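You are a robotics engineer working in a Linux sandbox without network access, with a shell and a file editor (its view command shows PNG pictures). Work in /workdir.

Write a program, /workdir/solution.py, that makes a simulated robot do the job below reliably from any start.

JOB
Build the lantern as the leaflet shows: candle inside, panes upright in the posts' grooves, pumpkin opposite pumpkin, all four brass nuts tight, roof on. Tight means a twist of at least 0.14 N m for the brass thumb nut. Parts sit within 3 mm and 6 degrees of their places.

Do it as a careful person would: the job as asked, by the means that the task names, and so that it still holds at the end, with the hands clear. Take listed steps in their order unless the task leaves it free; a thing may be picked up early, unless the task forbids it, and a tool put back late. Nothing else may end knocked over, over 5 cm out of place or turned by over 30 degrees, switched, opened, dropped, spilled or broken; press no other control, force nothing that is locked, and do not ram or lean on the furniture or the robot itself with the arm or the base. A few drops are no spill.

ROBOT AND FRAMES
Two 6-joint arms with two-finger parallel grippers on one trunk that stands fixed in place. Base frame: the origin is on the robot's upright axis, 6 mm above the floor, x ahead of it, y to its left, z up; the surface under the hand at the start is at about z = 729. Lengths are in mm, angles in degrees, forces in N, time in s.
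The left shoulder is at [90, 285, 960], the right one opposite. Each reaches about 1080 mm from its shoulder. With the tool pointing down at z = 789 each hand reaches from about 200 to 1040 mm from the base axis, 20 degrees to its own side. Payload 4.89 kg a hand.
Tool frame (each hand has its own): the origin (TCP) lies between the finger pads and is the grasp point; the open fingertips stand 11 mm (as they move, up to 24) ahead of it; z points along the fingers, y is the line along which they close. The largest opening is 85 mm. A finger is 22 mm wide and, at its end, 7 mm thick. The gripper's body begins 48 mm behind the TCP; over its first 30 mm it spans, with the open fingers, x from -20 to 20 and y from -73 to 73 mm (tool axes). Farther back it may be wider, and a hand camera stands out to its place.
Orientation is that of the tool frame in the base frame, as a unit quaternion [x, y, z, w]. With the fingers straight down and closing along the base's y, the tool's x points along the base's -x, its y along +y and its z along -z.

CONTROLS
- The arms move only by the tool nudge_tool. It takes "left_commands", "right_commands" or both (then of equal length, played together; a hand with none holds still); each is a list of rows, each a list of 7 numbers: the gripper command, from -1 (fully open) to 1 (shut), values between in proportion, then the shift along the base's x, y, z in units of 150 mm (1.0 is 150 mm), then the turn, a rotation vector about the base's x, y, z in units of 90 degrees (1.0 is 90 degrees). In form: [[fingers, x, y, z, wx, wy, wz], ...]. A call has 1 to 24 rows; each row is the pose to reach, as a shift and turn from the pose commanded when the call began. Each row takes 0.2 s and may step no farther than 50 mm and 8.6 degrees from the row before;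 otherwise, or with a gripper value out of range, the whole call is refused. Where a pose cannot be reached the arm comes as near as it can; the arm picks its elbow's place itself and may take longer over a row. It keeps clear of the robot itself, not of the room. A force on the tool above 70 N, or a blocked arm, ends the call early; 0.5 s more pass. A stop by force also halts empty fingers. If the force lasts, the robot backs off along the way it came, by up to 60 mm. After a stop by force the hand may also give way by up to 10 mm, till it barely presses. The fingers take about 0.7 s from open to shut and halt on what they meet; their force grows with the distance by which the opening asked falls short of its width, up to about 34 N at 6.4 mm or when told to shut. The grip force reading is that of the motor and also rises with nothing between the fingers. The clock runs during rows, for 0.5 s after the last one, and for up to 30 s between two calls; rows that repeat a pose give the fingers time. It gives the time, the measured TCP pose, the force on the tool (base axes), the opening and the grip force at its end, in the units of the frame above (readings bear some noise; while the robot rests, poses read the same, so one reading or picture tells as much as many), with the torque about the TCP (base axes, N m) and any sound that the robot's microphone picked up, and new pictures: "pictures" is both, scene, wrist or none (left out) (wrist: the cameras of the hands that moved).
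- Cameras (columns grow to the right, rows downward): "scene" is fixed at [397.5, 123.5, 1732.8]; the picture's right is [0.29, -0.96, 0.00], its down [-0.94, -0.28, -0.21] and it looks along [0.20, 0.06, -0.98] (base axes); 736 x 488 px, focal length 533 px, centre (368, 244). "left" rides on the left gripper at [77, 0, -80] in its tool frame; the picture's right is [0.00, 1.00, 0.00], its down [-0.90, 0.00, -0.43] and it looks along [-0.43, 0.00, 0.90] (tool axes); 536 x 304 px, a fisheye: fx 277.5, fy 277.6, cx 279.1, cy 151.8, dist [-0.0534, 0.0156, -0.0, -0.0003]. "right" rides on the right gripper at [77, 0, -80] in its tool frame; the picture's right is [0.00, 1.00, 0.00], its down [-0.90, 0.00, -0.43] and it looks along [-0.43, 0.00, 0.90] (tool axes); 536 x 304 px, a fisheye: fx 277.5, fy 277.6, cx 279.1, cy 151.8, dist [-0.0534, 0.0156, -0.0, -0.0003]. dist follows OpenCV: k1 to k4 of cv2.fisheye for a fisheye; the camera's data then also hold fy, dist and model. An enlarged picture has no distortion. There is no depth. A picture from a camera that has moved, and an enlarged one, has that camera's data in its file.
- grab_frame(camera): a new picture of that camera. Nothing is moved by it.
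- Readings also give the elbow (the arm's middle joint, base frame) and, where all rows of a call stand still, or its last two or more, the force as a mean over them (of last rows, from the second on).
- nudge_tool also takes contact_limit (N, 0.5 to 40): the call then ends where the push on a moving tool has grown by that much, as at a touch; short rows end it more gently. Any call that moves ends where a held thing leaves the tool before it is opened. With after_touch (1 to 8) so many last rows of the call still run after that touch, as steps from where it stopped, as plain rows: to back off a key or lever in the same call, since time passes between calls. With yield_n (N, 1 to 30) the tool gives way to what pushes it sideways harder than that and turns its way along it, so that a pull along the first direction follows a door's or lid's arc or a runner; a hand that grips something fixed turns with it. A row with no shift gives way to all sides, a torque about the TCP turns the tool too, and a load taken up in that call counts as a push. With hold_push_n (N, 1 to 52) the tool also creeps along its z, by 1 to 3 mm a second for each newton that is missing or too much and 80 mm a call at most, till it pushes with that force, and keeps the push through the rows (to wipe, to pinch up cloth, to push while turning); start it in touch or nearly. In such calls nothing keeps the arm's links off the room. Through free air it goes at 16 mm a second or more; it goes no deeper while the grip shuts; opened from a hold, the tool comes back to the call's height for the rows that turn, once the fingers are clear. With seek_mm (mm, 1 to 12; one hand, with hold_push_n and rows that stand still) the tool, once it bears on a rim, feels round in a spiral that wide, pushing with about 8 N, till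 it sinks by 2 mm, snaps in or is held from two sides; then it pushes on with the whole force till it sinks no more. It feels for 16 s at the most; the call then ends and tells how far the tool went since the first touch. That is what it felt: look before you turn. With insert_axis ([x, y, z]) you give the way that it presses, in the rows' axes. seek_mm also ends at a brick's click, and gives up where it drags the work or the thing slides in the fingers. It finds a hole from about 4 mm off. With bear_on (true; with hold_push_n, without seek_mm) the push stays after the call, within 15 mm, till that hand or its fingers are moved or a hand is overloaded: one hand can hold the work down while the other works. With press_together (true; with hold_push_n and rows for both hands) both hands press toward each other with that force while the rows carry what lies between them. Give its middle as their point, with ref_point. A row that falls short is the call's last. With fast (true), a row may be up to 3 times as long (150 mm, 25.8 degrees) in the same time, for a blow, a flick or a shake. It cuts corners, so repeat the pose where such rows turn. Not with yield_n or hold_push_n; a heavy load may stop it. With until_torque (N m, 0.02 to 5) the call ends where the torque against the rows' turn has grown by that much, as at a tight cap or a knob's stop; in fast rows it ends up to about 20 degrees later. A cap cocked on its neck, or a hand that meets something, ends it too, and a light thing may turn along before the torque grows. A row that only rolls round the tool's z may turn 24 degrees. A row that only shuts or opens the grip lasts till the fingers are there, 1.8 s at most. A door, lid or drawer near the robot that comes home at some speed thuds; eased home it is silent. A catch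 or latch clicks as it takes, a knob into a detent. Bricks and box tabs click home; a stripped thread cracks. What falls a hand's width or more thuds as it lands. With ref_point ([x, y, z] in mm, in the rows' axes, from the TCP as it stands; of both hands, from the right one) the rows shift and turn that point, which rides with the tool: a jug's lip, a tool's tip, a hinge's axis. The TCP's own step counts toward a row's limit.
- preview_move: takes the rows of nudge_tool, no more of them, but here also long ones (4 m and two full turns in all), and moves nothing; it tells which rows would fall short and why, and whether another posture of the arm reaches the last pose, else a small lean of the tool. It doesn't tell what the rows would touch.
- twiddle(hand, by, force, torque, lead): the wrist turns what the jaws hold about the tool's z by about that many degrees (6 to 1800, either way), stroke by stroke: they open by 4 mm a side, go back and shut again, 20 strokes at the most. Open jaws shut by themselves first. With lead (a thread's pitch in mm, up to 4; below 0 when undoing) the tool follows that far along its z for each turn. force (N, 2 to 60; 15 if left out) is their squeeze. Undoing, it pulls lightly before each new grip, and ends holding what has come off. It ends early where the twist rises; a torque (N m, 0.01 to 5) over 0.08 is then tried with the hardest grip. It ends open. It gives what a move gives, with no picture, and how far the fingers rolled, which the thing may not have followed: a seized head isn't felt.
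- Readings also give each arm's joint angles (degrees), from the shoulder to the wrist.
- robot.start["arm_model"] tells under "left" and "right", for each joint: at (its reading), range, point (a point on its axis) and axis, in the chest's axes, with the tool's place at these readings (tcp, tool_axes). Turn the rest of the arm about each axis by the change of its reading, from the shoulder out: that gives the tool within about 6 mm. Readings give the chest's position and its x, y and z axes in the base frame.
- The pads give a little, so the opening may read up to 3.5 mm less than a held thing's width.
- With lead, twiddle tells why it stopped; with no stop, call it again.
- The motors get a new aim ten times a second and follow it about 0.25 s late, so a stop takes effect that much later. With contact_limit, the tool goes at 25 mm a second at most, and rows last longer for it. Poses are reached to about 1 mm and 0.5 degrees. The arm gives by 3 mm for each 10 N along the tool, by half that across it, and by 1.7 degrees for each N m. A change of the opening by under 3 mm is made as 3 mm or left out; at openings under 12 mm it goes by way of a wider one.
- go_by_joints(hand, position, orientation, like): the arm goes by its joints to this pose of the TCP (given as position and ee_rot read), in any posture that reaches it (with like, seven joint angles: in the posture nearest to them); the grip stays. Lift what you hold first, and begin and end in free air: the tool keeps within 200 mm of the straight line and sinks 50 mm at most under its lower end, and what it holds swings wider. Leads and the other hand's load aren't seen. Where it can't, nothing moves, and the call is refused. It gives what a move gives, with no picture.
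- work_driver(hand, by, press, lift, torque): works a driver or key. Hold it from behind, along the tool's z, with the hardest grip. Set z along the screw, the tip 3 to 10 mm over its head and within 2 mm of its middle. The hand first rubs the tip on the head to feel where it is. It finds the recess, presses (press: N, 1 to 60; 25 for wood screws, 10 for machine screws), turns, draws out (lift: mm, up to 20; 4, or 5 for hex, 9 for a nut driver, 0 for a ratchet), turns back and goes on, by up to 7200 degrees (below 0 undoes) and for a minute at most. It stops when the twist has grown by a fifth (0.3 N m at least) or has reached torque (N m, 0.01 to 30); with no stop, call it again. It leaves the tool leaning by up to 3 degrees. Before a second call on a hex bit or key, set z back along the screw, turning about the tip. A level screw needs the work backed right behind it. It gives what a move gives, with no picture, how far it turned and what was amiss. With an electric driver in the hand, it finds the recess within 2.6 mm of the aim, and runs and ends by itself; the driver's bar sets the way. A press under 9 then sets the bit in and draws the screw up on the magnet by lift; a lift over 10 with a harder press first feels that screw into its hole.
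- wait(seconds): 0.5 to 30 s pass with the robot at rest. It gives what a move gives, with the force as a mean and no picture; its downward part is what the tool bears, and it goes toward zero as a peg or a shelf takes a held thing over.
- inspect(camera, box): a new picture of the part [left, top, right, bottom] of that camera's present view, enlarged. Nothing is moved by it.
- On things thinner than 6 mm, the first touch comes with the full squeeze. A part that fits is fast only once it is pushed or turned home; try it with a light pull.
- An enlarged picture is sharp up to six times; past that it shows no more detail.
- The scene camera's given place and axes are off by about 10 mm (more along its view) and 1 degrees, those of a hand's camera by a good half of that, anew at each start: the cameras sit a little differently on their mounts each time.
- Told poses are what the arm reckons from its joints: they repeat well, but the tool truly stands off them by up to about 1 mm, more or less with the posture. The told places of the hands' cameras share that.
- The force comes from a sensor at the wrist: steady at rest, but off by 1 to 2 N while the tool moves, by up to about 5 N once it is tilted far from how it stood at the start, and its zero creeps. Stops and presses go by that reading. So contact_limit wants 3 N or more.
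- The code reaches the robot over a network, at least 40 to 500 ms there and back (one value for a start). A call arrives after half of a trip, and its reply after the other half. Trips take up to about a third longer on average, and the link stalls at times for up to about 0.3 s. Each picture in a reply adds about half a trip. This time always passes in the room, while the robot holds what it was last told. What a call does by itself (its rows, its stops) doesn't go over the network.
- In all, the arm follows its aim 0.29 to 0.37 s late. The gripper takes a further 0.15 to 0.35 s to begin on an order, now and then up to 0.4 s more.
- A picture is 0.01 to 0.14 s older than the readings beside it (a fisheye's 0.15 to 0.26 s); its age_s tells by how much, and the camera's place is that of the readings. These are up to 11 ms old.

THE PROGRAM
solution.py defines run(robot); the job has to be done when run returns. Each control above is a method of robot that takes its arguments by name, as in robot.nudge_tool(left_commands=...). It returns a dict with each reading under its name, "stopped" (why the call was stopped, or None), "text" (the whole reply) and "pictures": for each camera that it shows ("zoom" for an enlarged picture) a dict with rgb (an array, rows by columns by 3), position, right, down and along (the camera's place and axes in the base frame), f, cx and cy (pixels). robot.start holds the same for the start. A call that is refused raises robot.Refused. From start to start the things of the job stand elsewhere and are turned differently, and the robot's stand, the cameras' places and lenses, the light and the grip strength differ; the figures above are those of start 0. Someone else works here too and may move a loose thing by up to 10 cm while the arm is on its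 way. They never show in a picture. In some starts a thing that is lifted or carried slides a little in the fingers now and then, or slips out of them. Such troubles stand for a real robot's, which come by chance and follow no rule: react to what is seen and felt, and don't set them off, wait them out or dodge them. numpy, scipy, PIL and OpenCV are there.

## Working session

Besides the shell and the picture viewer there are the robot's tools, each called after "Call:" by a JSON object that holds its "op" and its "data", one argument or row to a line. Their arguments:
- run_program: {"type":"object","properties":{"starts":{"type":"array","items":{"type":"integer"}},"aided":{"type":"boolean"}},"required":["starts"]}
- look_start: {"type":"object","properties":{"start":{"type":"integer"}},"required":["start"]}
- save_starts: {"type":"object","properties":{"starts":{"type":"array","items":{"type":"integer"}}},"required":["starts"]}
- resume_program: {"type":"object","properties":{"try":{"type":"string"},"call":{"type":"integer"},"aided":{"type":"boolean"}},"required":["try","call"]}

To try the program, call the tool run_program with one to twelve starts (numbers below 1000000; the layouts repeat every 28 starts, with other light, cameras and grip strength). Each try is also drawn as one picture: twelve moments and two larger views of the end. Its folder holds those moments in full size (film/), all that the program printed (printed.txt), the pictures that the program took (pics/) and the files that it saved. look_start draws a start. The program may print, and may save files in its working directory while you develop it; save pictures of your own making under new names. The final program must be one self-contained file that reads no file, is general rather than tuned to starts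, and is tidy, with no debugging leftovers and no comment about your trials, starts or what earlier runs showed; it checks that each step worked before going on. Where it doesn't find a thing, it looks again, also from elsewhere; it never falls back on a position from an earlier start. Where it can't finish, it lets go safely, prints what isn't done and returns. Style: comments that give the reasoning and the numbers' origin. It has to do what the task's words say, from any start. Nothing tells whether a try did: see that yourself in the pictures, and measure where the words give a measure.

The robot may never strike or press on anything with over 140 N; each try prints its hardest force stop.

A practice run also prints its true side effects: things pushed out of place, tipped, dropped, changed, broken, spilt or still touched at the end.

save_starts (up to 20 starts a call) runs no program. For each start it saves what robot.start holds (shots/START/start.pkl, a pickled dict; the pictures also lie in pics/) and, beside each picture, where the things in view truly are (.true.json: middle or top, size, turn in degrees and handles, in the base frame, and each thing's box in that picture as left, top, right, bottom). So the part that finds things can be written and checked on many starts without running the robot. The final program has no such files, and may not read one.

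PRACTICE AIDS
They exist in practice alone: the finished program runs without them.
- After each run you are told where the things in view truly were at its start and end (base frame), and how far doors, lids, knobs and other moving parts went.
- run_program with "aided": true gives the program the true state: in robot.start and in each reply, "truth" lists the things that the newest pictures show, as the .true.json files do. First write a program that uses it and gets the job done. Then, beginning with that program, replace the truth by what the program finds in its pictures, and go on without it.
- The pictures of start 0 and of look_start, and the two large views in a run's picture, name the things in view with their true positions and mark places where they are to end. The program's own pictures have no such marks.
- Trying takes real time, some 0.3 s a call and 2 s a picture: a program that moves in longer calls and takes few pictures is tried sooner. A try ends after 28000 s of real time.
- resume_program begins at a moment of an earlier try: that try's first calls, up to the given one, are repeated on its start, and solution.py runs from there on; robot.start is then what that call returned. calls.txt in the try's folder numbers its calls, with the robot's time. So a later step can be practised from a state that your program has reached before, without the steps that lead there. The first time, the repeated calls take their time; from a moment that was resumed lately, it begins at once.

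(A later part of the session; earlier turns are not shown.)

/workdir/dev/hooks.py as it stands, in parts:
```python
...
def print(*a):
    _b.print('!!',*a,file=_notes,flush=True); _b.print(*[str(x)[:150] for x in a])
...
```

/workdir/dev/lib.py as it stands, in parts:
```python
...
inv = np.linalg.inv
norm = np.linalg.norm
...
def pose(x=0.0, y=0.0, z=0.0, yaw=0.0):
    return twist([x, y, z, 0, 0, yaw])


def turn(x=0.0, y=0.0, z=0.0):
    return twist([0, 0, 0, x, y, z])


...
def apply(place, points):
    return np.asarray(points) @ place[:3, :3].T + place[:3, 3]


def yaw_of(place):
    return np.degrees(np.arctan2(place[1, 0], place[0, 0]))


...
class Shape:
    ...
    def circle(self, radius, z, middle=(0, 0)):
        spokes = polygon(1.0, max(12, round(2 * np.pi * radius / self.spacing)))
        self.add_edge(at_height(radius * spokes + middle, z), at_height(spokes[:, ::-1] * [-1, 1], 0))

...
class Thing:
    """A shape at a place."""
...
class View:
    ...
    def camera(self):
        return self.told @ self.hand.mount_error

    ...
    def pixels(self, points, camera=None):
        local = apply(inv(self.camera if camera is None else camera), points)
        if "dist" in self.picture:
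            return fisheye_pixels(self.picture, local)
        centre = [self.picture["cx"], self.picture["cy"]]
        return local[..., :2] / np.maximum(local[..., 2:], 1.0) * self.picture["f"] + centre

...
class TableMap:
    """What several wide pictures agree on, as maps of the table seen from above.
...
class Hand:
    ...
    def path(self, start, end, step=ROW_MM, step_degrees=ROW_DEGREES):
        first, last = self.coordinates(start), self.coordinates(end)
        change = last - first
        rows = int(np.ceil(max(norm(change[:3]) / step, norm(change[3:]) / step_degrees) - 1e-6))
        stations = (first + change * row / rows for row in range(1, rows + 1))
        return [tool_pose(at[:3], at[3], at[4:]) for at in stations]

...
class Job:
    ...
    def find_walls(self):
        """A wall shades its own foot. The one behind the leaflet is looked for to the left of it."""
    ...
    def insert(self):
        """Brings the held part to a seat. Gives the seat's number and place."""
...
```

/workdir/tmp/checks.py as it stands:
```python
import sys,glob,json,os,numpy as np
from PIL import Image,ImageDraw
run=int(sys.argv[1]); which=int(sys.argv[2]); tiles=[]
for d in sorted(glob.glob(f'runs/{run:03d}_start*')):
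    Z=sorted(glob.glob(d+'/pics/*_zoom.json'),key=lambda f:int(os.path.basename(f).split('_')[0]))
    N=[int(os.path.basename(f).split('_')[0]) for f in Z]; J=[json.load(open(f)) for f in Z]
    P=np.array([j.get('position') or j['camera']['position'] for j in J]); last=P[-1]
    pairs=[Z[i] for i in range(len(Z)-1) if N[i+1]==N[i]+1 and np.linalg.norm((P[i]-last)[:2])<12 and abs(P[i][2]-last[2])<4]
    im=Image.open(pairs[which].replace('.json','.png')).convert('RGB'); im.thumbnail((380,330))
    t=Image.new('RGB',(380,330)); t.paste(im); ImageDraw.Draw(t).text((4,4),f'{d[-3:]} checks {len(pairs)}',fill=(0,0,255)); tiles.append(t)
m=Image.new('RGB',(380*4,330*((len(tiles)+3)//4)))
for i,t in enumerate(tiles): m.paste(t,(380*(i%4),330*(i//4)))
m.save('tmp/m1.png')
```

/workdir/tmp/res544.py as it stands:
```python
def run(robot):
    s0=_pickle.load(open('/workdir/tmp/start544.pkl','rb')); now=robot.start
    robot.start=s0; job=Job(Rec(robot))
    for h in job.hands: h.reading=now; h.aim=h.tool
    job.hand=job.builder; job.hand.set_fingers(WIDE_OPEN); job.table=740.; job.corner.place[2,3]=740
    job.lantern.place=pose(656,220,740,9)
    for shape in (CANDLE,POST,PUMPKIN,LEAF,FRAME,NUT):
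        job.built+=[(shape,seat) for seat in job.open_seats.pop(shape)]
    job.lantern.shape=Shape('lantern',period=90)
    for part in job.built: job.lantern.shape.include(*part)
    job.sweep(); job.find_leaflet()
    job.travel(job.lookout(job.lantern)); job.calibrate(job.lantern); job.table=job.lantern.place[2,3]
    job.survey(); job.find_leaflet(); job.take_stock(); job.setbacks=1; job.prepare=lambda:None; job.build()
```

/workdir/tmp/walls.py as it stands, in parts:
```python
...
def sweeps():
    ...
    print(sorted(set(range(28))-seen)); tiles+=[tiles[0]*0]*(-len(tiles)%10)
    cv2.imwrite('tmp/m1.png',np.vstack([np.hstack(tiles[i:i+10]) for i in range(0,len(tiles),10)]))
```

```bash
cd /workdir && cut -c1-170 runs/052_start544/notes.txt; python3 dev/final.py && cmp solution.py tmp/solution_050.py && echo "clean file restored"
```

```text
25 leaflet 0.60 [782.50 223.00 740.00 0.00 0.00 5.00]
25 wall 0.16 542.00 86.50
25 wall 0.15 236.00 -3.50
52 calibrated 13 [1.19 -5.64 -8.33 -0.03 0.28 -0.06] [655.05 219.81 738.80 0.00 0.00 8.85]
76 leaflet 0.61 [778.54 226.86 738.80 0.00 0.00 5.00]
76 wall 0.19 550.00 87.00
76 wall 0.14 244.00 -3.00
76 checkpoint
76 checkpoint
76   strays 0.59 [678.32 304.39 758.80] 0.61 [654.37 311.37 770.80]
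78 roof? 0.07 0.00 [662.51 318.11 738.80 0.00 0.00 -2.87] 0.00
80 roof? 0.12 0.00 [655.23 325.89 738.80 0.00 0.00 -34.29] 0.00
83 roof? 0.88 0.75 [921.83 -134.53 743.28 0.00 0.00 -4.90] 0.00
109 calibrated 13 [-1.61 1.26 4.43 0.13 0.44 -0.27] [923.79 -133.54 739.26 0.00 0.00 -4.48]
111 roof? 0.84 0.74 [924.31 -133.79 739.23 0.00 0.00 -4.50] 0.00
111   cost 4.22 [917.97 -133.29 790.31 -4.50 -1.18 -14.95 0.00] [688.18 -49.14 789.88 -0.00 0.00 -15.00 0.00]
114   again 0.96 [-0.79 0.15 -0.08 0.01 -0.00 0.02]
117   gripped 16.80 [-0.23 -0.08 -0.49 -0.01 -0.17 -0.03] [-2.05 -0.17 1.80]
121   load [-0.31 -0.42 0.08 0.06 0.00 -0.09] 0.86 0.85 [-0.17 -0.01 -0.03 0.13 0.39 0.00] 16.80
121   foot 0.00 [0.00 0.00 0.00]
123   lowered [0.00 0.00] [-0.06 0.46] 0.47 [-0.12 -0.10 0.30]
125 checkpoint
125   strays 0.59 [678.32 304.39 758.80] 0.61 [654.37 311.37 770.80]
128 roof? 0.07 0.00 [663.01 318.51 738.80 0.00 0.00 -7.05] 0.00
130 roof? 0.13 0.00 [642.48 323.58 738.80 0.00 0.00 -34.70] 0.00
132 roof? 0.82 0.93 [694.14 -48.47 738.97 0.00 0.00 0.28] 0.00
132   cost 0.00
135   again 0.86 [-0.32 0.13 0.25 0.00 0.01 -0.03]
139   gripped 16.80 [-0.03 -0.24 0.01 0.11 0.02 0.43] [-0.62 0.39 1.28]
143   load [-0.14 0.05 0.00 0.07 0.00 0.34] 0.98 0.93 [-0.02 -0.01 -0.08 -0.04 0.15 -0.01] 16.80
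143   foot 0.00 [0.00 0.00 0.00]
144   lantern 0.82 [0.06 -0.02 -0.05]
144   guides
146   lowered [0.00 0.00] [-0.27 -0.30] 0.41 [0.06 0.24 -0.08]
150   lantern 0.85 [-0.03 0.17 0.03]
151   sits 0.93 0.21 [-0.08 -0.32 0.13 -0.07 0.08 -0.08] 1506.30
!! The lantern is built.
2146 lines; long: []
clean file restored
```

```bash
cd /workdir && cat > tmp/leafyaw.py <<'EOF'
import sys; sys.path.insert(0,'/workdir/tmp')
from walls import *
tiles=[]; out={}
for s,st,V in sweeps():
    j=Job.__new__(Job); j.walls=[turn(z=90)@pose(490),pose(185)]; j.corner=Thing(None,st['corner']); j.chart=ch=TableMap(V,st['table']); j.note=lambda *a:None; j.find_walls()
    d=yaw_of(j.walls[0])-90; out.setdefault(s%28,[]).append(f"{yaw_of(st['corner']):.0f}/{yaw_of(st['corner'])+d:.1f}")
    if abs(d)>=2 and len(tiles)<6:
        v=min(V,key=lambda v:norm(apply(inv(st['corner']),v.camera[:3,3])[:2]-(-137,0))); im=v.picture['rgb'][...,::-1].copy()
        C=np.array([(-8,-216,0),(-8,216,0),(176,216,248),(176,-216,248),(-8,-216,0)])
        for a,b in zip(C,C[1:]):
            for u in v.pixels(apply(st['corner'],np.linspace(a,b,60))):
                if abs(u).max()<2000: cv2.circle(im,tuple(int(x) for x in u),1,(0,0,255),-1)
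        cv2.putText(im,f'{s} d{d:.1f}',(200,20),0,.6,(255,0,0),2); tiles.append(im)
print(' | '.join(f'{k}: '+' '.join(v) for k,v in out.items()))
tiles+=[tiles[0]*0]*(-len(tiles)%3)
cv2.imwrite('tmp/m1.png',np.vstack([np.hstack(tiles[i:i+3]) for i in range(0,len(tiles),3)]))
EOF
python3 tmp/leafyaw.py
```

```text
0: 0/0.5 | 1: -2/-0.5 | 2: -2/1.5 -2/1.0 | 3: 4/4.5 | 4: 10/4.5 | 5: -2/-2.5 | 6: -2/-3.0 -2/-2.5 | 7: 6/5.0 6/5.0 | 9: 2/2.5 2/2.5 | 11: 2/2.0 | 13: -2/-3.5 -2/-4.0 | 14: 4/3.0 | 15: 0/-1.5 0/-1.5 | 16: 9/3.0 | 17: -2/1.0 | 18: 2/3.0 | 19: 2/1.5 | 20: 6/4.0 | 21: 2/0.0 | 22: 4/4.0 | 23: 0/2.5 | 24: -6/-6.5 -7/-7.0 -7/-7.5 | 25: 7/5.0 | 26: 2/0.5 | 27: -2/-0.5
```

View /workdir/tmp/m1.png

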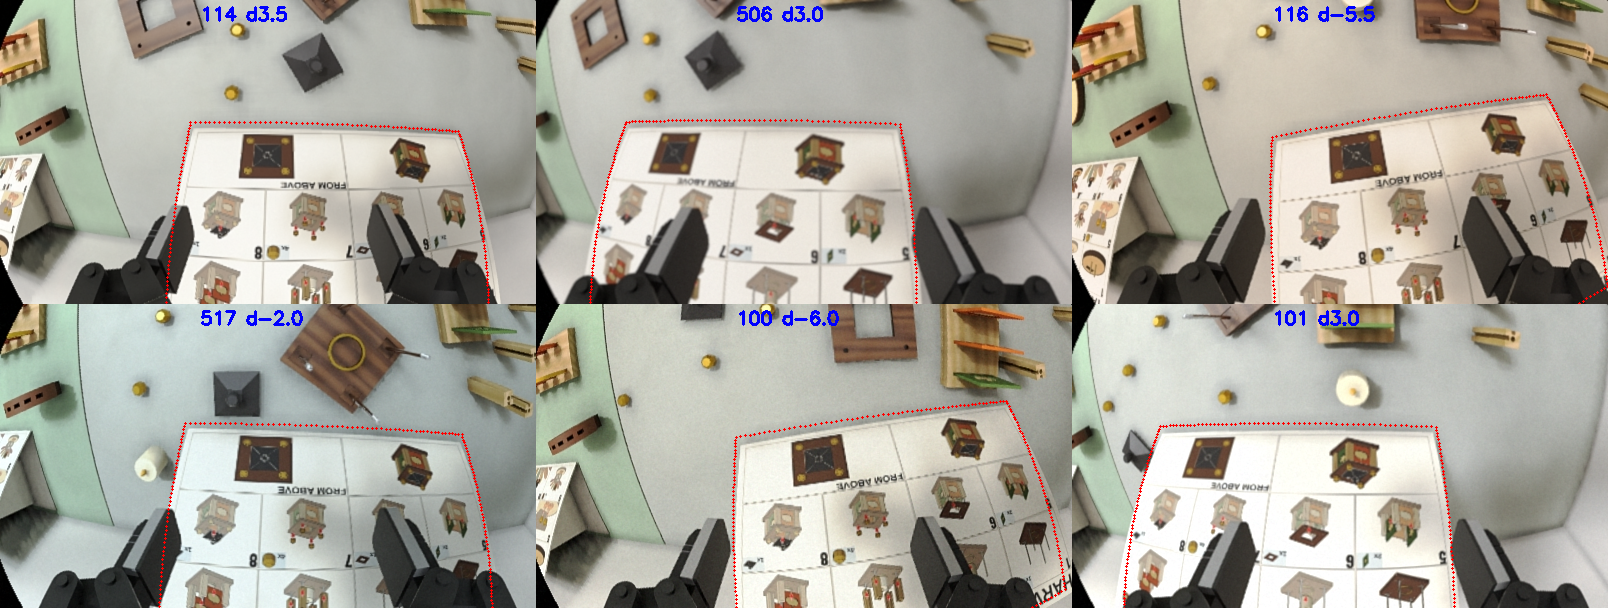

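Call:
{"op": "run_program", "data": {
  "starts": [276,559,560,561,562,563,564,565,566,567,568,569]
}}

```text
start 276: the program ran to its end; ended at 1514 s after 764 calls; force stops 0; side effects: none; picture: runs/053_start276/film.png
truly, at the start (base frame, mm): lantern base middle [443.0, -1047.0, 791.0], turned -5.0 degrees; grooved post middle [691.0, -1081.0, 774.0], turned -171.0 degrees; grooved post middle [763.0, -1069.0, 774.0], turned -76.0 degrees; grooved post middle [568.0, -1217.0, 774.0], turned -157.0 degrees; grooved post middle [695.0, -1178.0, 774.0], turned 75.0 degrees; pumpkin pane middle [575.0, -1057.0, 778.0], turned 171.0 degrees; leaf pane middle [582.0, -1014.0, 778.0], turned 171.0 degrees; pumpkin pane middle [567.0, -1100.0, 778.0], turned 171.0 degrees; leaf pane middle [560.0, -1144.0, 778.0], turned 171.0 degrees; battery candle middle [236.0, -1136.0, 759.0], turned 4.0 degrees; lantern frame middle [229.0, -960.0, 734.0], turned 173.0 degrees; lantern roof middle [43.0, -913.0, 749.0], turned 165.0 degrees; brass thumb nut middle [59.0, -1186.0, 738.0], turned 69.0 degrees; brass thumb nut middle [106.0, -931.0, 738.0], turned -28.0 degrees; brass thumb nut middle [113.0, -1111.0, 738.0], turned 26.0 degrees; brass thumb nut middle [448.0, -1193.0, 738.0], turned -102.0 degrees
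truly, at the end (base frame, mm): lantern base middle [445.0, -1046.0, 791.0], turned -12.0 degrees; grooved post middle [476.0, -1093.0, 788.0], turned 77.0 degrees; grooved post middle [398.0, -1077.0, 788.0], turned -12.0 degrees; grooved post middle [414.0, -999.0, 788.0], turned -103.0 degrees; grooved post middle [493.0, -1015.0, 788.0], turned 168.0 degrees; leaf pane middle [453.0, -1007.0, 789.0], turned 168.0 degrees; lantern frame middle [446.0, -1046.0, 838.0], turned 168.0 degrees; lantern roof middle [446.0, -1047.0, 858.0], turned 168.0 degrees; brass thumb nut middle [476.0, -1094.0, 853.0], turned 48.0 degrees; brass thumb nut middle [398.0, -1077.0, 853.0], turned 47.0 degrees; brass thumb nut middle [415.0, -999.0, 853.0], turned 5.0 degrees; brass thumb nut middle [493.0, -1015.0, 853.0], turned -177.0 degrees; tail feather middle [-93.0, -970.0, 782.0], turned 173.0 degrees
The lantern is built.

start 559: the program ran to its end; ended at 1235 s after 661 calls; force stops 0; side effects: none; picture: runs/053_start559/film.png
truly, at the start (base frame, mm): lantern base middle [521.0, 76.0, 787.0], turned 30.0 degrees; grooved post middle [583.0, 372.0, 770.0], turned -75.0 degrees; grooved post middle [466.0, 421.0, 770.0], turned 1.0 degrees; grooved post middle [595.0, 329.0, 770.0], turned -85.0 degrees; grooved post middle [536.0, 439.0, 770.0], turned -150.0 degrees; pumpkin pane middle [609.0, 229.0, 774.0], turned -95.0 degrees; leaf pane middle [565.0, 233.0, 774.0], turned -95.0 degrees; pumpkin pane middle [652.0, 225.0, 774.0], turned -95.0 degrees; leaf pane middle [696.0, 221.0, 774.0], turned -95.0 degrees; battery candle middle [489.0, -197.0, 756.0], turned 24.0 degrees; lantern frame middle [808.0, -212.0, 730.0],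 turned 141.0 degrees; lantern roof middle [509.0, -73.0, 746.0], turned 122.0 degrees; brass thumb nut middle [580.0, -88.0, 735.0], turned 4.0 degrees; brass thumb nut middle [630.0, -33.0, 735.0], turned 30.0 degrees; brass thumb nut middle [655.0, -158.0, 735.0], turned 3.0 degrees; brass thumb nut middle [659.0, 64.0, 735.0], turned -80.0 degrees
truly, at the end (base frame, mm): lantern base middle [519.0, 76.0, 787.0], turned 30.0 degrees; grooved post middle [464.0, 91.0, 785.0], turned -60.0 degrees; grooved post middle [505.0, 21.0, 785.0], turned 30.0 degrees; grooved post middle [574.0, 62.0, 785.0], turned 120.0 degrees; grooved post middle [533.0, 131.0, 785.0], turned -151.0 degrees; pumpkin pane middle [539.0, 41.0, 786.0], turned -150.0 degrees; leaf pane middle [484.0, 56.0, 786.0], turned 120.0 degrees; pumpkin pane middle [498.0, 111.0, 786.0], turned -150.0 degrees; leaf pane middle [553.0, 97.0, 786.0], turned 121.0 degrees; battery candle middle [518.0, 76.0, 773.0], turned 53.0 degrees; lantern frame middle [519.0, 77.0, 835.0], turned -150.0 degrees; lantern roof middle [519.0, 77.0, 854.0], turned 121.0 degrees; brass thumb nut middle [534.0, 131.0, 849.0], turned -1.0 degrees; brass thumb nut middle [574.0, 62.0, 849.0], turned 0.0 degrees; brass thumb nut middle [464.0, 91.0, 849.0], turned -3.0 degrees; brass thumb nut middle [504.0, 22.0, 849.0], turned -48.0 degrees
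The lantern is built.

start 560: the program ran to its end; ended at 1405 s after 570 calls; force stops 0; side effects: none; picture: runs/053_start560/film.png
truly, at the start (base frame, mm): lantern base middle [554.0, 93.0, 804.0], turned -45.0 degrees; grooved post middle [491.0, 405.0, 787.0], turned -82.0 degrees; grooved post middle [585.0, 523.0, 787.0], turned 22.0 degrees; grooved post middle [757.0, 448.0, 787.0], turned -89.0 degrees; grooved post middle [706.0, 506.0, 787.0], turned 177.0 degrees; pumpkin pane middle [579.0, 304.0, 791.0], turned -127.0 degrees; leaf pane middle [544.0, 330.0, 791.0], turned -127.0 degrees; pumpkin pane middle [614.0, 277.0, 791.0], turned -127.0 degrees; leaf pane middle [649.0, 250.0, 791.0], turned -127.0 degrees; battery candle middle [694.0, 26.0, 772.0], turned 180.0 degrees; lantern frame middle [621.0, -90.0, 747.0], turned -6.0 degrees; lantern roof middle [736.0, -44.0, 762.0], turned 88.0 degrees; brass thumb nut middle [706.0, 145.0, 751.0], turned -146.0 degrees; brass thumb nut middle [369.0, -21.0, 751.0], turned -86.0 degrees; brass thumb nut middle [570.0, -184.0, 751.0], turned 92.0 degrees; brass thumb nut middle [755.0, 85.0, 751.0], turned -169.0 degrees
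truly, at the end (base frame, mm): lantern base middle [554.0, 94.0, 804.0], turned -45.0 degrees; grooved post middle [554.0, 151.0, 801.0], turned -135.0 degrees; grooved post middle [498.0, 94.0, 801.0], turned -45.0 degrees; grooved post middle [554.0, 38.0, 801.0], turned 45.0 degrees; grooved post middle [610.0, 95.0, 801.0], turned 135.0 degrees; pumpkin pane middle [526.0, 66.0, 802.0], turned 135.0 degrees; leaf pane middle [526.0, 123.0, 802.0], turned -135.0 degrees; leaf pane middle [582.0, 66.0, 802.0], turned -135.0 degrees; battery candle middle [554.0, 95.0, 790.0], turned 153.0 degrees; lantern frame middle [555.0, 94.0, 851.0], turned -45.0 degrees; lantern roof middle [555.0, 94.0, 871.0], turned 45.0 degrees; brass thumb nut middle [498.0, 94.0, 866.0], turned 151.0 degrees; brass thumb nut middle [555.0, 38.0, 866.0], turned -76.0 degrees; brass thumb nut middle [611.0, 95.0, 866.0], turned 149.0 degrees; brass thumb nut middle [554.0, 151.0, 866.0], turned -165.0 degrees; tail feather middle [581.0, -456.0, 795.0], turned -89.0 degrees
Setback: the nut is not as it was seen.
The lantern is built.

start 561: the program ran to its end; ended at 1498 s after 640 calls; force stops 0; side effects: none; picture: runs/053_start561/film.png
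truly, at the start (base frame, mm): lantern base middle [654.0, 109.0, 792.0], turned -89.0 degrees; grooved post middle [487.0, 408.0, 775.0], turned -109.0 degrees; grooved post middle [493.0, 462.0, 775.0], turned -27.0 degrees; grooved post middle [593.0, 405.0, 775.0], turned -60.0 degrees; grooved post middle [531.0, 404.0, 775.0], turned 155.0 degrees; pumpkin pane middle [628.0, 285.0, 779.0], turned -112.0 degrees; leaf pane middle [587.0, 301.0, 779.0], turned -112.0 degrees; pumpkin pane middle [669.0, 268.0, 779.0], turned -112.0 degrees; leaf pane middle [709.0, 252.0, 779.0], turned -112.0 degrees; battery candle middle [575.0, -216.0, 760.0], turned -77.0 degrees; lantern frame middle [577.0, -71.0, 735.0], turned 103.0 degrees; lantern roof middle [442.0, 69.0, 750.0], turned 138.0 degrees; brass thumb nut middle [516.0, -192.0, 739.0], turned -168.0 degrees; brass thumb nut middle [547.0, 26.0, 739.0], turned 85.0 degrees; brass thumb nut middle [729.0, 19.0, 739.0], turned -99.0 degrees; brass thumb nut middle [709.0, -85.0, 739.0], turned 62.0 degrees
truly, at the end (base frame, mm): lantern base middle [654.0, 108.0, 792.0], turned -91.0 degrees; grooved post middle [693.0, 68.0, 789.0], turned 90.0 degrees; grooved post middle [613.0, 69.0, 789.0], turned -1.0 degrees; grooved post middle [614.0, 148.0, 789.0], turned -91.0 degrees; grooved post middle [694.0, 148.0, 789.0], turned 180.0 degrees; pumpkin pane middle [653.0, 69.0, 790.0], turned 179.0 degrees; leaf pane middle [614.0, 109.0, 790.0], turned 89.0 degrees; pumpkin pane middle [654.0, 148.0, 790.0], turned 179.0 degrees; lantern frame middle [654.0, 109.0, 839.0], turned 90.0 degrees; lantern roof middle [654.0, 108.0, 859.0], turned 180.0 degrees; brass thumb nut middle [695.0, 148.0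, 854.0], turned 145.0 degrees; brass thumb nut middle [614.0, 69.0, 854.0], turned 17.0 degrees; brass thumb nut middle [694.0, 68.0, 854.0], turned -167.0 degrees; brass thumb nut middle [615.0, 149.0, 854.0], turned 60.0 degrees; tail feather middle [546.0, -484.0, 783.0], turned -90.0 degrees; tail feather middle [546.0, -440.0, 783.0], turned -90.0 degrees
Setback: the nut is not as it was seen.
Setback: the left hand did not arrive: stopped in row 5 (left hand): the held thing left the tool; the commanded pose is now the measured one.
The lantern is built.

start 562: the program ran to its end; ended at 1400 s after 628 calls; force stops 0; side effects: none; picture: runs/053_start562/film.png
truly, at the start (base frame, mm): lantern base middle [564.0, 176.0, 799.0], turned 41.0 degrees; grooved post middle [504.0, 438.0, 781.0], turned -85.0 degrees; grooved post middle [486.0, 522.0, 781.0], turned -22.0 degrees; grooved post middle [600.0, 483.0, 781.0], turned -94.0 degrees; grooved post middle [658.0, 554.0, 781.0], turned -152.0 degrees; pumpkin pane middle [525.0, 330.0, 785.0], turned -82.0 degrees; leaf pane middle [481.0, 324.0, 785.0], turned -82.0 degrees; pumpkin pane middle [568.0, 337.0, 785.0], turned -82.0 degrees; leaf pane middle [612.0, 343.0, 785.0], turned -82.0 degrees; battery candle middle [478.0, -54.0, 767.0], turned 45.0 degrees; lantern frame middle [612.0, -51.0, 741.0], turned -75.0 degrees; lantern roof middle [702.0, 160.0, 757.0], turned 30.0 degrees; brass thumb nut middle [656.0, 63.0, 746.0], turned 38.0 degrees; brass thumb nut middle [403.0, 90.0, 746.0], turned -16.0 degrees; brass thumb nut middle [741.0, 52.0, 746.0], turned 45.0 degrees; brass thumb nut middle [399.0, -112.0, 746.0], turned -103.0 degrees
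truly, at the end (base frame, mm): lantern base middle [564.0, 176.0, 799.0], turned 39.0 degrees; grooved post middle [621.0, 171.0, 796.0], turned 128.0 degrees; grooved post middle [558.0, 120.0, 796.0], turned 39.0 degrees; grooved post middle [508.0, 182.0, 796.0], turned -50.0 degrees; grooved post middle [570.0, 232.0, 796.0], turned -141.0 degrees; pumpkin pane middle [589.0, 145.0, 797.0], turned 40.0 degrees; leaf pane middle [533.0, 151.0, 797.0], turned -51.0 degrees; pumpkin pane middle [538.0, 207.0, 797.0], turned 39.0 degrees; leaf pane middle [595.0, 202.0, 797.0], turned -50.0 degrees; battery candle middle [564.0, 176.0, 784.0], turned 80.0 degrees; lantern frame middle [564.0, 177.0, 846.0], turned -51.0 degrees; lantern roof middle [565.0, 177.0, 865.0], turned -51.0 degrees; brass thumb nut middle [508.0, 181.0, 860.0], turned 10.0 degrees; brass thumb nut middle [570.0, 232.0, 860.0], turned -38.0 degrees; brass thumb nut middle [620.0, 170.0, 860.0], turned 9.0 degrees; brass thumb nut middle [559.0, 120.0, 860.0], turned -127.0 degrees
The lantern is built.

start 563: the program ran to its end; ended at 1298 s after 667 calls; force stops 0; side effects: none; picture: runs/053_start563/film.png
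truly, at the start (base frame, mm): lantern base middle [644.0, 253.0, 804.0], turned -15.0 degrees; grooved post middle [528.0, 541.0, 787.0], turned -55.0 degrees; grooved post middle [460.0, 476.0, 787.0], turned 11.0 degrees; grooved post middle [605.0, 526.0, 787.0], turned -49.0 degrees; grooved post middle [657.0, 524.0, 787.0], turned 143.0 degrees; pumpkin pane middle [609.0, 412.0, 791.0], turned -96.0 degrees; leaf pane middle [565.0, 416.0, 791.0], turned -96.0 degrees; pumpkin pane middle [653.0, 407.0, 791.0], turned -96.0 degrees; leaf pane middle [696.0, 403.0, 791.0], turned -96.0 degrees; battery candle middle [827.0, -60.0, 772.0], turned 35.0 degrees; lantern frame middle [618.0, 42.0, 747.0], turned -93.0 degrees; lantern roof middle [744.0, 96.0, 762.0], turned 142.0 degrees; brass thumb nut middle [760.0, -25.0, 751.0], turned 26.0 degrees; brass thumb nut middle [646.0, -54.0, 751.0], turned 53.0 degrees; brass thumb nut middle [660.0, 145.0, 751.0], turned -93.0 degrees; brass thumb nut middle [484.0, -3.0, 751.0], turned -68.0 degrees
truly, at the end (base frame, mm): lantern base middle [644.0, 255.0, 804.0], turned -17.0 degrees; grooved post middle [618.0, 305.0, 801.0], turned -107.0 degrees; grooved post middle [595.0, 228.0, 801.0], turned -17.0 degrees; grooved post middle [671.0, 205.0, 801.0], turned 73.0 degrees; grooved post middle [694.0, 282.0, 801.0], turned 163.0 degrees; pumpkin pane middle [655.0, 294.0, 802.0], turned 163.0 degrees; leaf pane middle [606.0, 266.0, 802.0], turned -107.0 degrees; pumpkin pane middle [633.0, 217.0, 802.0], turned 163.0 degrees; leaf pane middle [682.0, 244.0, 802.0], turned -107.0 degrees; battery candle middle [643.0, 255.0, 790.0], turned 36.0 degrees; lantern frame middle [645.0, 255.0, 851.0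], turned -107.0 degrees; lantern roof middle [645.0, 255.0, 871.0], turned 163.0 degrees; brass thumb nut middle [595.0, 228.0, 866.0], turned -2.0 degrees; brass thumb nut middle [694.0, 282.0, 866.0], turned 39.0 degrees; brass thumb nut middle [671.0, 205.0, 866.0], turned 175.0 degrees; brass thumb nut middle [618.0, 305.0, 866.0], turned -95.0 degrees
The lantern is built.

start 564: the program ran to its end; ended at 1634 s after 711 calls; force stops 0; side effects: none; picture: runs/053_start564/film.png
truly, at the start (base frame, mm): lantern base middle [615.0, 243.0, 800.0], turned -85.0 degrees; grooved post middle [655.0, 412.0, 783.0], turned -101.0 degrees; grooved post middle [500.0, 482.0, 783.0], turned 47.0 degrees; grooved post middle [720.0, 509.0, 783.0], turned -47.0 degrees; grooved post middle [659.0, 516.0, 783.0], turned -178.0 degrees; pumpkin pane middle [503.0, 402.0, 787.0], turned -89.0 degrees; leaf pane middle [459.0, 401.0, 787.0], turned -89.0 degrees; pumpkin pane middle [547.0, 403.0, 787.0], turned -89.0 degrees; leaf pane middle [591.0, 403.0, 787.0], turned -89.0 degrees; battery candle middle [624.0, 115.0, 768.0], turned 17.0 degrees; lantern frame middle [461.0, 162.0, 743.0], turned -74.0 degrees; lantern roof middle [580.0, 29.0, 758.0], turned 56.0 degrees; brass thumb nut middle [662.0, -2.0, 747.0], turned -120.0 degrees; brass thumb nut middle [458.0, 39.0, 747.0], turned -15.0 degrees; brass thumb nut middle [724.0, -92.0, 747.0], turned -67.0 degrees; brass thumb nut middle [466.0, -41.0, 747.0], turned 42.0 degrees
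truly, at the end (base frame, mm): lantern base middle [615.0, 241.0, 800.0], turned -86.0 degrees; grooved post middle [572.0, 279.0, 797.0], turned -86.0 degrees; grooved post middle [578.0, 199.0, 797.0], turned 4.0 degrees; grooved post middle [658.0, 205.0, 797.0], turned 94.0 degrees; grooved post middle [652.0, 284.0, 797.0], turned -176.0 degrees; pumpkin pane middle [612.0, 281.0, 798.0], turned 4.0 degrees; leaf pane middle [575.0, 240.0, 798.0], turned -86.0 degrees; pumpkin pane middle [618.0, 202.0, 798.0], turned -176.0 degrees; leaf pane middle [656.0, 245.0, 798.0], turned -85.0 degrees; lantern frame middle [615.0, 241.0, 847.0], turned -86.0 degrees; lantern roof middle [615.0, 241.0, 867.0], turned 94.0 degrees; brass thumb nut middle [652.0, 284.0, 862.0], turned -116.0 degrees; brass thumb nut middle [658.0, 204.0, 862.0], turned 19.0 degrees; brass thumb nut middle [573.0, 278.0, 862.0], turned -26.0 degrees; brass thumb nut middle [578.0, 199.0, 862.0], turned 19.0 degrees; pane holder middle [527.0, 403.0, 749.0], turned -90.0 degrees
Setback: the left hand did not arrive: stopped in row 9 (left hand): the held thing left the tool; the commanded pose is now the measured one.
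Setback: the left hand did not arrive: stopped in row 5 (left hand): the held thing left the tool; the commanded pose is now the measured one.
Setback: the left hand did not arrive: stopped in row 7 (left hand): the held thing left the tool; the commanded pose is now the measured one.
Setback: the nut is not as it was seen.
The lantern is built.

start 565: the program ran to its end; ended at 1324 s after 658 calls; force stops 0; side effects: none; picture: runs/053_start565/film.png
truly, at the start (base frame, mm): lantern base middle [659.0, 117.0, 795.0], turned -2.0 degrees; grooved post middle [461.0, 225.0, 777.0], turned -115.0 degrees; grooved post middle [505.0, 314.0, 777.0], turned 28.0 degrees; grooved post middle [553.0, 383.0, 777.0], turned -61.0 degrees; grooved post middle [715.0, 398.0, 777.0], turned 135.0 degrees; pumpkin pane middle [616.0, 283.0, 781.0], turned -93.0 degrees; leaf pane middle [572.0, 285.0, 781.0], turned -93.0 degrees; pumpkin pane middle [660.0, 281.0, 781.0], turned -93.0 degrees; leaf pane middle [704.0, 279.0, 781.0], turned -93.0 degrees; battery candle middle [623.0, -62.0, 763.0], turned -24.0 degrees; lantern frame middle [494.0, -112.0, 737.0], turned -179.0 degrees; lantern roof middle [736.0, 2.0, 753.0], turned 86.0 degrees; brass thumb nut middle [586.0, 1.0, 742.0], turned -86.0 degrees; brass thumb nut middle [459.0, 91.0, 742.0], turned 35.0 degrees; brass thumb nut middle [667.0, -250.0, 742.0], turned 5.0 degrees; brass thumb nut middle [524.0, -205.0, 742.0], turned 0.0 degrees
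truly, at the end (base frame, mm): lantern base middle [659.0, 116.0, 795.0], turned -3.0 degrees; grooved post middle [700.0, 154.0, 792.0], turned 177.0 degrees; grooved post middle [618.0, 78.0, 792.0], turned -2.0 degrees; grooved post middle [621.0, 158.0, 792.0], turned -93.0 degrees; grooved post middle [697.0, 73.0, 792.0], turned 87.0 degrees; pumpkin pane middle [657.0, 76.0, 793.0], turned 177.0 degrees; leaf pane middle [619.0, 117.0, 793.0], turned -92.0 degrees; pumpkin pane middle [660.0, 156.0, 793.0], turned 177.0 degrees; lantern frame middle [659.0, 116.0, 842.0], turned 177.0 degrees; lantern roof middle [659.0, 115.0, 861.0], turned 87.0 degrees; brass thumb nut middle [617.0, 78.0, 856.0], turned -124.0 degrees; brass thumb nut middle [701.0, 154.0, 856.0], turned 10.0 degrees; brass thumb nut middle [697.0, 74.0, 856.0], turned 11.0 degrees; brass thumb nut middle [621.0, 157.0, 856.0], turned -36.0 degrees; tail feather middle [541.0, -516.0, 785.0], turned -92.0 degrees; tail feather middle [542.0, -472.0, 785.0], turned -92.0 degrees
Setback: the nut is not as it was seen.
The lantern is built.

start 566: the program ran to its end; ended at 1300 s after 659 calls; force stops 0; side effects: none; picture: runs/053_start566/film.png
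truly, at the start (base frame, mm): lantern base middle [478.0, -160.0, 790.0], turned -166.0 degrees; grooved post middle [661.0, 271.0, 772.0], turned -62.0 degrees; grooved post middle [628.0, 438.0, 772.0], turned -20.0 degrees; grooved post middle [710.0, 304.0, 772.0], turned -110.0 degrees; grooved post middle [582.0, 434.0, 772.0], turned 157.0 degrees; pumpkin pane middle [573.0, 148.0, 776.0], turned -62.0 degrees; leaf pane middle [534.0, 127.0, 776.0], turned -62.0 degrees; pumpkin pane middle [611.0, 169.0, 776.0], turned -62.0 degrees; leaf pane middle [650.0, 190.0, 776.0], turned -62.0 degrees; battery candle middle [597.0, -202.0, 758.0], turned -130.0 degrees; lantern frame middle [448.0, -323.0, 732.0], turned 179.0 degrees; lantern roof middle [685.0, -164.0, 748.0], turned -34.0 degrees; brass thumb nut middle [874.0, -182.0, 737.0], turned 104.0 degrees; brass thumb nut middle [757.0, -251.0, 737.0], turned 111.0 degrees; brass thumb nut middle [722.0, -13.0, 737.0], turned 32.0 degrees; brass thumb nut middle [593.0, -56.0, 737.0], turned -149.0 degrees
truly, at the end (base frame, mm): lantern base middle [477.0, -161.0, 790.0], turned -167.0 degrees; grooved post middle [447.0, -209.0, 787.0], turned 13.0 degrees; grooved post middle [525.0, -191.0, 787.0], turned 103.0 degrees; grooved post middle [429.0, -131.0, 787.0], turned -78.0 degrees; grooved post middle [508.0, -113.0, 787.0], turned -166.0 degrees; pumpkin pane middle [486.0, -200.0, 788.0], turned 13.0 degrees; leaf pane middle [438.0, -170.0, 788.0], turned -77.0 degrees; pumpkin pane middle [468.0, -123.0, 788.0], turned 13.0 degrees; leaf pane middle [517.0, -152.0, 788.0], turned -77.0 degrees; battery candle middle [476.0, -161.0, 775.0], turned -149.0 degrees; lantern frame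 middle [477.0, -161.0, 837.0], turned -167.0 degrees; lantern roof middle [477.0, -161.0, 856.0], turned 12.0 degrees; brass thumb nut middle [507.0, -113.0, 851.0], turned 26.0 degrees; brass thumb nut middle [525.0, -191.0, 851.0], turned 117.0 degrees; brass thumb nut middle [429.0, -131.0, 851.0], turned 29.0 degrees; brass thumb nut middle [447.0, -209.0, 851.0], turned -109.0 degrees
The lantern is built.

start 567: the program ran to its end; ended at 1347 s after 678 calls; force stops 0; side effects: none; picture: runs/053_start567/film.png
truly, at the start (base frame, mm): lantern base middle [697.0, 231.0, 795.0], turned 127.0 degrees; grooved post middle [585.0, 447.0, 778.0], turned -110.0 degrees; grooved post middle [597.0, 528.0, 778.0], turned 31.0 degrees; grooved post middle [573.0, 396.0, 778.0], turned -109.0 degrees; grooved post middle [775.0, 546.0, 778.0], turned -176.0 degrees; pumpkin pane middle [690.0, 412.0, 782.0], turned -78.0 degrees; leaf pane middle [647.0, 403.0, 782.0], turned -78.0 degrees; pumpkin pane middle [733.0, 421.0, 782.0], turned -78.0 degrees; leaf pane middle [776.0, 430.0, 782.0], turned -78.0 degrees; battery candle middle [533.0, 207.0, 763.0], turned -125.0 degrees; lantern frame middle [637.0, 55.0, 738.0], turned -82.0 degrees; lantern roof middle [515.0, -96.0, 753.0], turned 123.0 degrees; brass thumb nut middle [417.0, 42.0, 742.0], turned -73.0 degrees; brass thumb nut middle [734.0, 100.0, 742.0], turned 112.0 degrees; brass thumb nut middle [743.0, 15.0, 742.0], turned 120.0 degrees; brass thumb nut middle [506.0, 12.0, 742.0], turned 174.0 degrees
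truly, at the end (base frame, mm): lantern base middle [696.0, 230.0, 795.0], turned 125.0 degrees; grooved post middle [751.0, 221.0, 792.0], turned 126.0 degrees; grooved post middle [686.0, 175.0, 792.0], turned 36.0 degrees; grooved post middle [640.0, 240.0, 792.0], turned -55.0 degrees; grooved post middle [705.0, 286.0, 792.0], turned -145.0 degrees; pumpkin pane middle [672.0, 263.0, 793.0], turned 35.0 degrees; leaf pane middle [662.0, 207.0, 793.0], turned -54.0 degrees; pumpkin pane middle [718.0, 197.0, 793.0], turned 36.0 degrees; leaf pane middle [728.0, 254.0, 793.0], turned -54.0 degrees; battery candle middle [695.0, 230.0, 781.0], turned -90.0 degrees; lantern frame middle [696.0, 231.0, 842.0], turned -55.0 degrees; lantern roof middle [696.0, 230.0, 862.0], turned 125.0 degrees; brass thumb nut middle [705.0, 286.0, 857.0], turned -86.0 degrees; brass thumb nut middle [686.0, 175.0, 857.0], turned 4.0 degrees; brass thumb nut middle [752.0, 221.0, 857.0], turned 95.0 degrees; brass thumb nut middle [640.0, 240.0, 857.0], turned 140.0 degrees
Setback: the left hand did not arrive: stopped in row 6 (left hand): the held thing left the tool; the commanded pose is now the measured one.
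The lantern is built.

start 568: the program ran to its end; ended at 1576 s after 822 calls; force stops 0; side effects: none; picture: runs/053_start568/film.png
truly, at the start (base frame, mm): lantern base middle [704.0, 94.0, 793.0], turned 168.0 degrees; grooved post middle [559.0, 379.0, 776.0], turned -99.0 degrees; grooved post middle [525.0, 431.0, 776.0], turned -10.0 degrees; grooved post middle [653.0, 382.0, 776.0], turned -93.0 degrees; grooved post middle [712.0, 296.0, 776.0], turned 154.0 degrees; pumpkin pane middle [527.0, 261.0, 780.0], turned -78.0 degrees; leaf pane middle [484.0, 252.0, 780.0], turned -78.0 degrees; pumpkin pane middle [570.0, 270.0, 780.0], turned -78.0 degrees; leaf pane middle [613.0, 279.0, 780.0], turned -78.0 degrees; battery candle middle [717.0, -170.0, 762.0], turned -40.0 degrees; lantern frame middle [422.0, -52.0, 736.0], turned -38.0 degrees; lantern roof middle [608.0, -83.0, 752.0], turned 39.0 degrees; brass thumb nut middle [638.0, -1.0, 741.0], turned -52.0 degrees; brass thumb nut middle [745.0, -102.0, 741.0], turned -132.0 degrees; brass thumb nut middle [671.0, -229.0, 741.0], turned 55.0 degrees; brass thumb nut middle [519.0, -241.0, 741.0], turned 151.0 degrees
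truly, at the end (base frame, mm): lantern base middle [702.0, 92.0, 793.0], turned 164.0 degrees; grooved post middle [674.0, 141.0, 791.0], turned -106.0 degrees; grooved post middle [653.0, 65.0, 791.0], turned -15.0 degrees; grooved post middle [730.0, 43.0, 791.0], turned 75.0 degrees; grooved post middle [751.0, 120.0, 791.0], turned 164.0 degrees; pumpkin pane middle [712.0, 131.0, 792.0], turned -16.0 degrees; pumpkin pane middle [691.0, 54.0, 792.0], turned -16.0 degrees; leaf pane middle [663.0, 103.0, 792.0], turned 74.0 degrees; lantern frame middle [702.0, 92.0, 841.0], turned -16.0 degrees; lantern roof middle [702.0, 92.0, 860.0], turned 74.0 degrees; brass thumb nut middle [751.0, 120.0, 855.0], turned -92.0 degrees; brass thumb nut middle [730.0, 43.0, 855.0], turned 87.0 degrees; brass thumb nut middle [653.0, 64.0, 855.0], turned -87.0 degrees; brass thumb nut middle [674.0, 141.0, 855.0], turned 135.0 degrees; tail feather middle [533.0, -515.0, 784.0], turned -94.0 degrees; tail feather middle [536.0, -471.0, 784.0], turned -94.0 degrees
Setback: the nut is not as it was seen.
Setback: the left hand did not arrive: stopped in row 7 (left hand): the held thing left the tool; the commanded pose is now the measured one.
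Setback: the left hand did not arrive: stopped in row 5 (left hand): the held thing left the tool; the commanded pose is now the measured one.
The lantern is built.

start 569: the program ran to its end; ended at 1195 s after 575 calls; force stops 0; side effects: none; picture: runs/053_start569/film.png
truly, at the start (base frame, mm): lantern base middle [602.0, 155.0, 790.0], turned 94.0 degrees; grooved post middle [515.0, 404.0, 772.0], turned -105.0 degrees; grooved post middle [519.0, 467.0, 772.0], turned -12.0 degrees; grooved post middle [741.0, 408.0, 772.0], turned -103.0 degrees; grooved post middle [640.0, 415.0, 772.0], turned 138.0 degrees; pumpkin pane middle [599.0, 297.0, 776.0], turned -71.0 degrees; leaf pane middle [557.0, 283.0, 776.0], turned -71.0 degrees; pumpkin pane middle [640.0, 312.0, 776.0], turned -71.0 degrees; leaf pane middle [682.0, 326.0, 776.0], turned -71.0 degrees; battery candle middle [631.0, -164.0, 758.0], turned 154.0 degrees; lantern frame middle [512.0, -78.0, 732.0], turned -81.0 degrees; lantern roof middle [718.0, 58.0, 748.0], turned -2.0 degrees; brass thumb nut middle [461.0, 177.0, 737.0], turned 141.0 degrees; brass thumb nut middle [519.0, 67.0, 737.0], turned -108.0 degrees; brass thumb nut middle [672.0, -23.0, 737.0], turned 32.0 degrees; brass thumb nut middle [614.0, 53.0, 737.0], turned -82.0 degrees
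truly, at the end (base frame, mm): lantern base middle [603.0, 154.0, 790.0], turned 93.0 degrees; grooved post middle [561.0, 192.0, 787.0], turned -87.0 degrees; grooved post middle [565.0, 112.0, 787.0], turned 3.0 degrees; grooved post middle [641.0, 196.0, 787.0], turned -177.0 degrees; grooved post middle [645.0, 117.0, 787.0], turned 92.0 degrees; pumpkin pane middle [605.0, 114.0, 788.0], turned 3.0 degrees; leaf pane middle [563.0, 153.0, 788.0], turned -87.0 degrees; pumpkin pane middle [601.0, 193.0, 788.0], turned 3.0 degrees; leaf pane middle [644.0, 156.0, 788.0], turned -87.0 degrees; battery candle middle [602.0, 154.0, 775.0], turned 156.0 degrees; lantern frame middle [603.0, 154.0, 837.0], turned -87.0 degrees; lantern roof middle [603.0, 154.0, 856.0], turned 2.0 degrees; brass thumb nut middle [645.0, 116.0, 851.0], turned 157.0 degrees; brass thumb nut middle [565.0, 112.0, 851.0], turned -161.0 degrees; brass thumb nut middle [561.0, 192.0, 851.0], turned 19.0 degrees; brass thumb nut middle [641.0, 196.0, 851.0], turned -31.0 degrees
The lantern is built.
```

```bash
cd /workdir; rm -f tmp/m1.png; python3 tmp/checks.py 53 -7 && cat > tmp/again.py <<'EOF'
"""the two close pictures before each sweep that follows a look from the outlook"""
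import glob,os
from PIL import Image,ImageDraw
tiles=[]
for d in [f'runs/050_start{s}' for s in (551,552,556,558)]+[f'runs/053_start{s}' for s in (560,561,564,565,568)]:
    C=[l.split() for l in open(d+'/calls.txt') if l[0].isdigit()]; k=''.join(c[3][0] for c in C)
    import re
    for m in re.finditer(r'(i)n{2,3}(i)n{3,4}g',k):
        for g in (1,2):
            n=int(C[m.start(g)][0]); im=Image.open(glob.glob(f'{d}/pics/{n:03d}_zoom.png')[0]).convert('RGB'); im.thumbnail((200,200))
            t=Image.new('RGB',(200,200)); t.paste(im); ImageDraw.Draw(t).text((4,4),f'{d[-3:]} call {n}',fill=(0,0,255)); tiles.append(t)
m=Image.new('RGB',(200*6,200*((len(tiles)+5)//6)))
for i,t in enumerate(tiles): m.paste(t,(200*(i%6),200*(i//6)))
m.save('tmp/m2.png')
EOF
python3 tmp/again.py; cmp solution.py runs/053_start569/solution.py && cmp solution.py runs/050_start558/solution.py && echo "final file = tested file"; grep -nE "DEV|note\(|checkpoint|pickle|open\(|truth|start [0-9]|run [0-9]|TODO" solution.py; grep -n "print(" solution.py; grep -n "^import\|^from" solution.py
```

```text
final file = tested file
2126:                print(f"Setback: {setback}.")
2142:        print("Not done: " + ", ".join(self.faults) + "." if self.faults else "The lantern is built.")
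11:import contextlib
12:import functools
13:import itertools
15:import cv2
16:import numpy as np
17:from scipy import ndimage, optimize
18:from scipy.spatial import ConvexHull
19:from scipy.spatial.transform import RotationTraceback (most recent call last):
  File "/workdir/tmp/again.py", line 10, in <module>
    n=int(C[m.start(g)][0]); im=Image.open(glob.glob(f'{d}/pics/{n:03d}_zoom.png')[0]).convert('RGB'); im.thumbnail((200,200))
                                           ~~~~~~~~~~~~~~~~~~~~~~~~~~~~~~~~~~~~~~~^^^
IndexError: list index out of range
```

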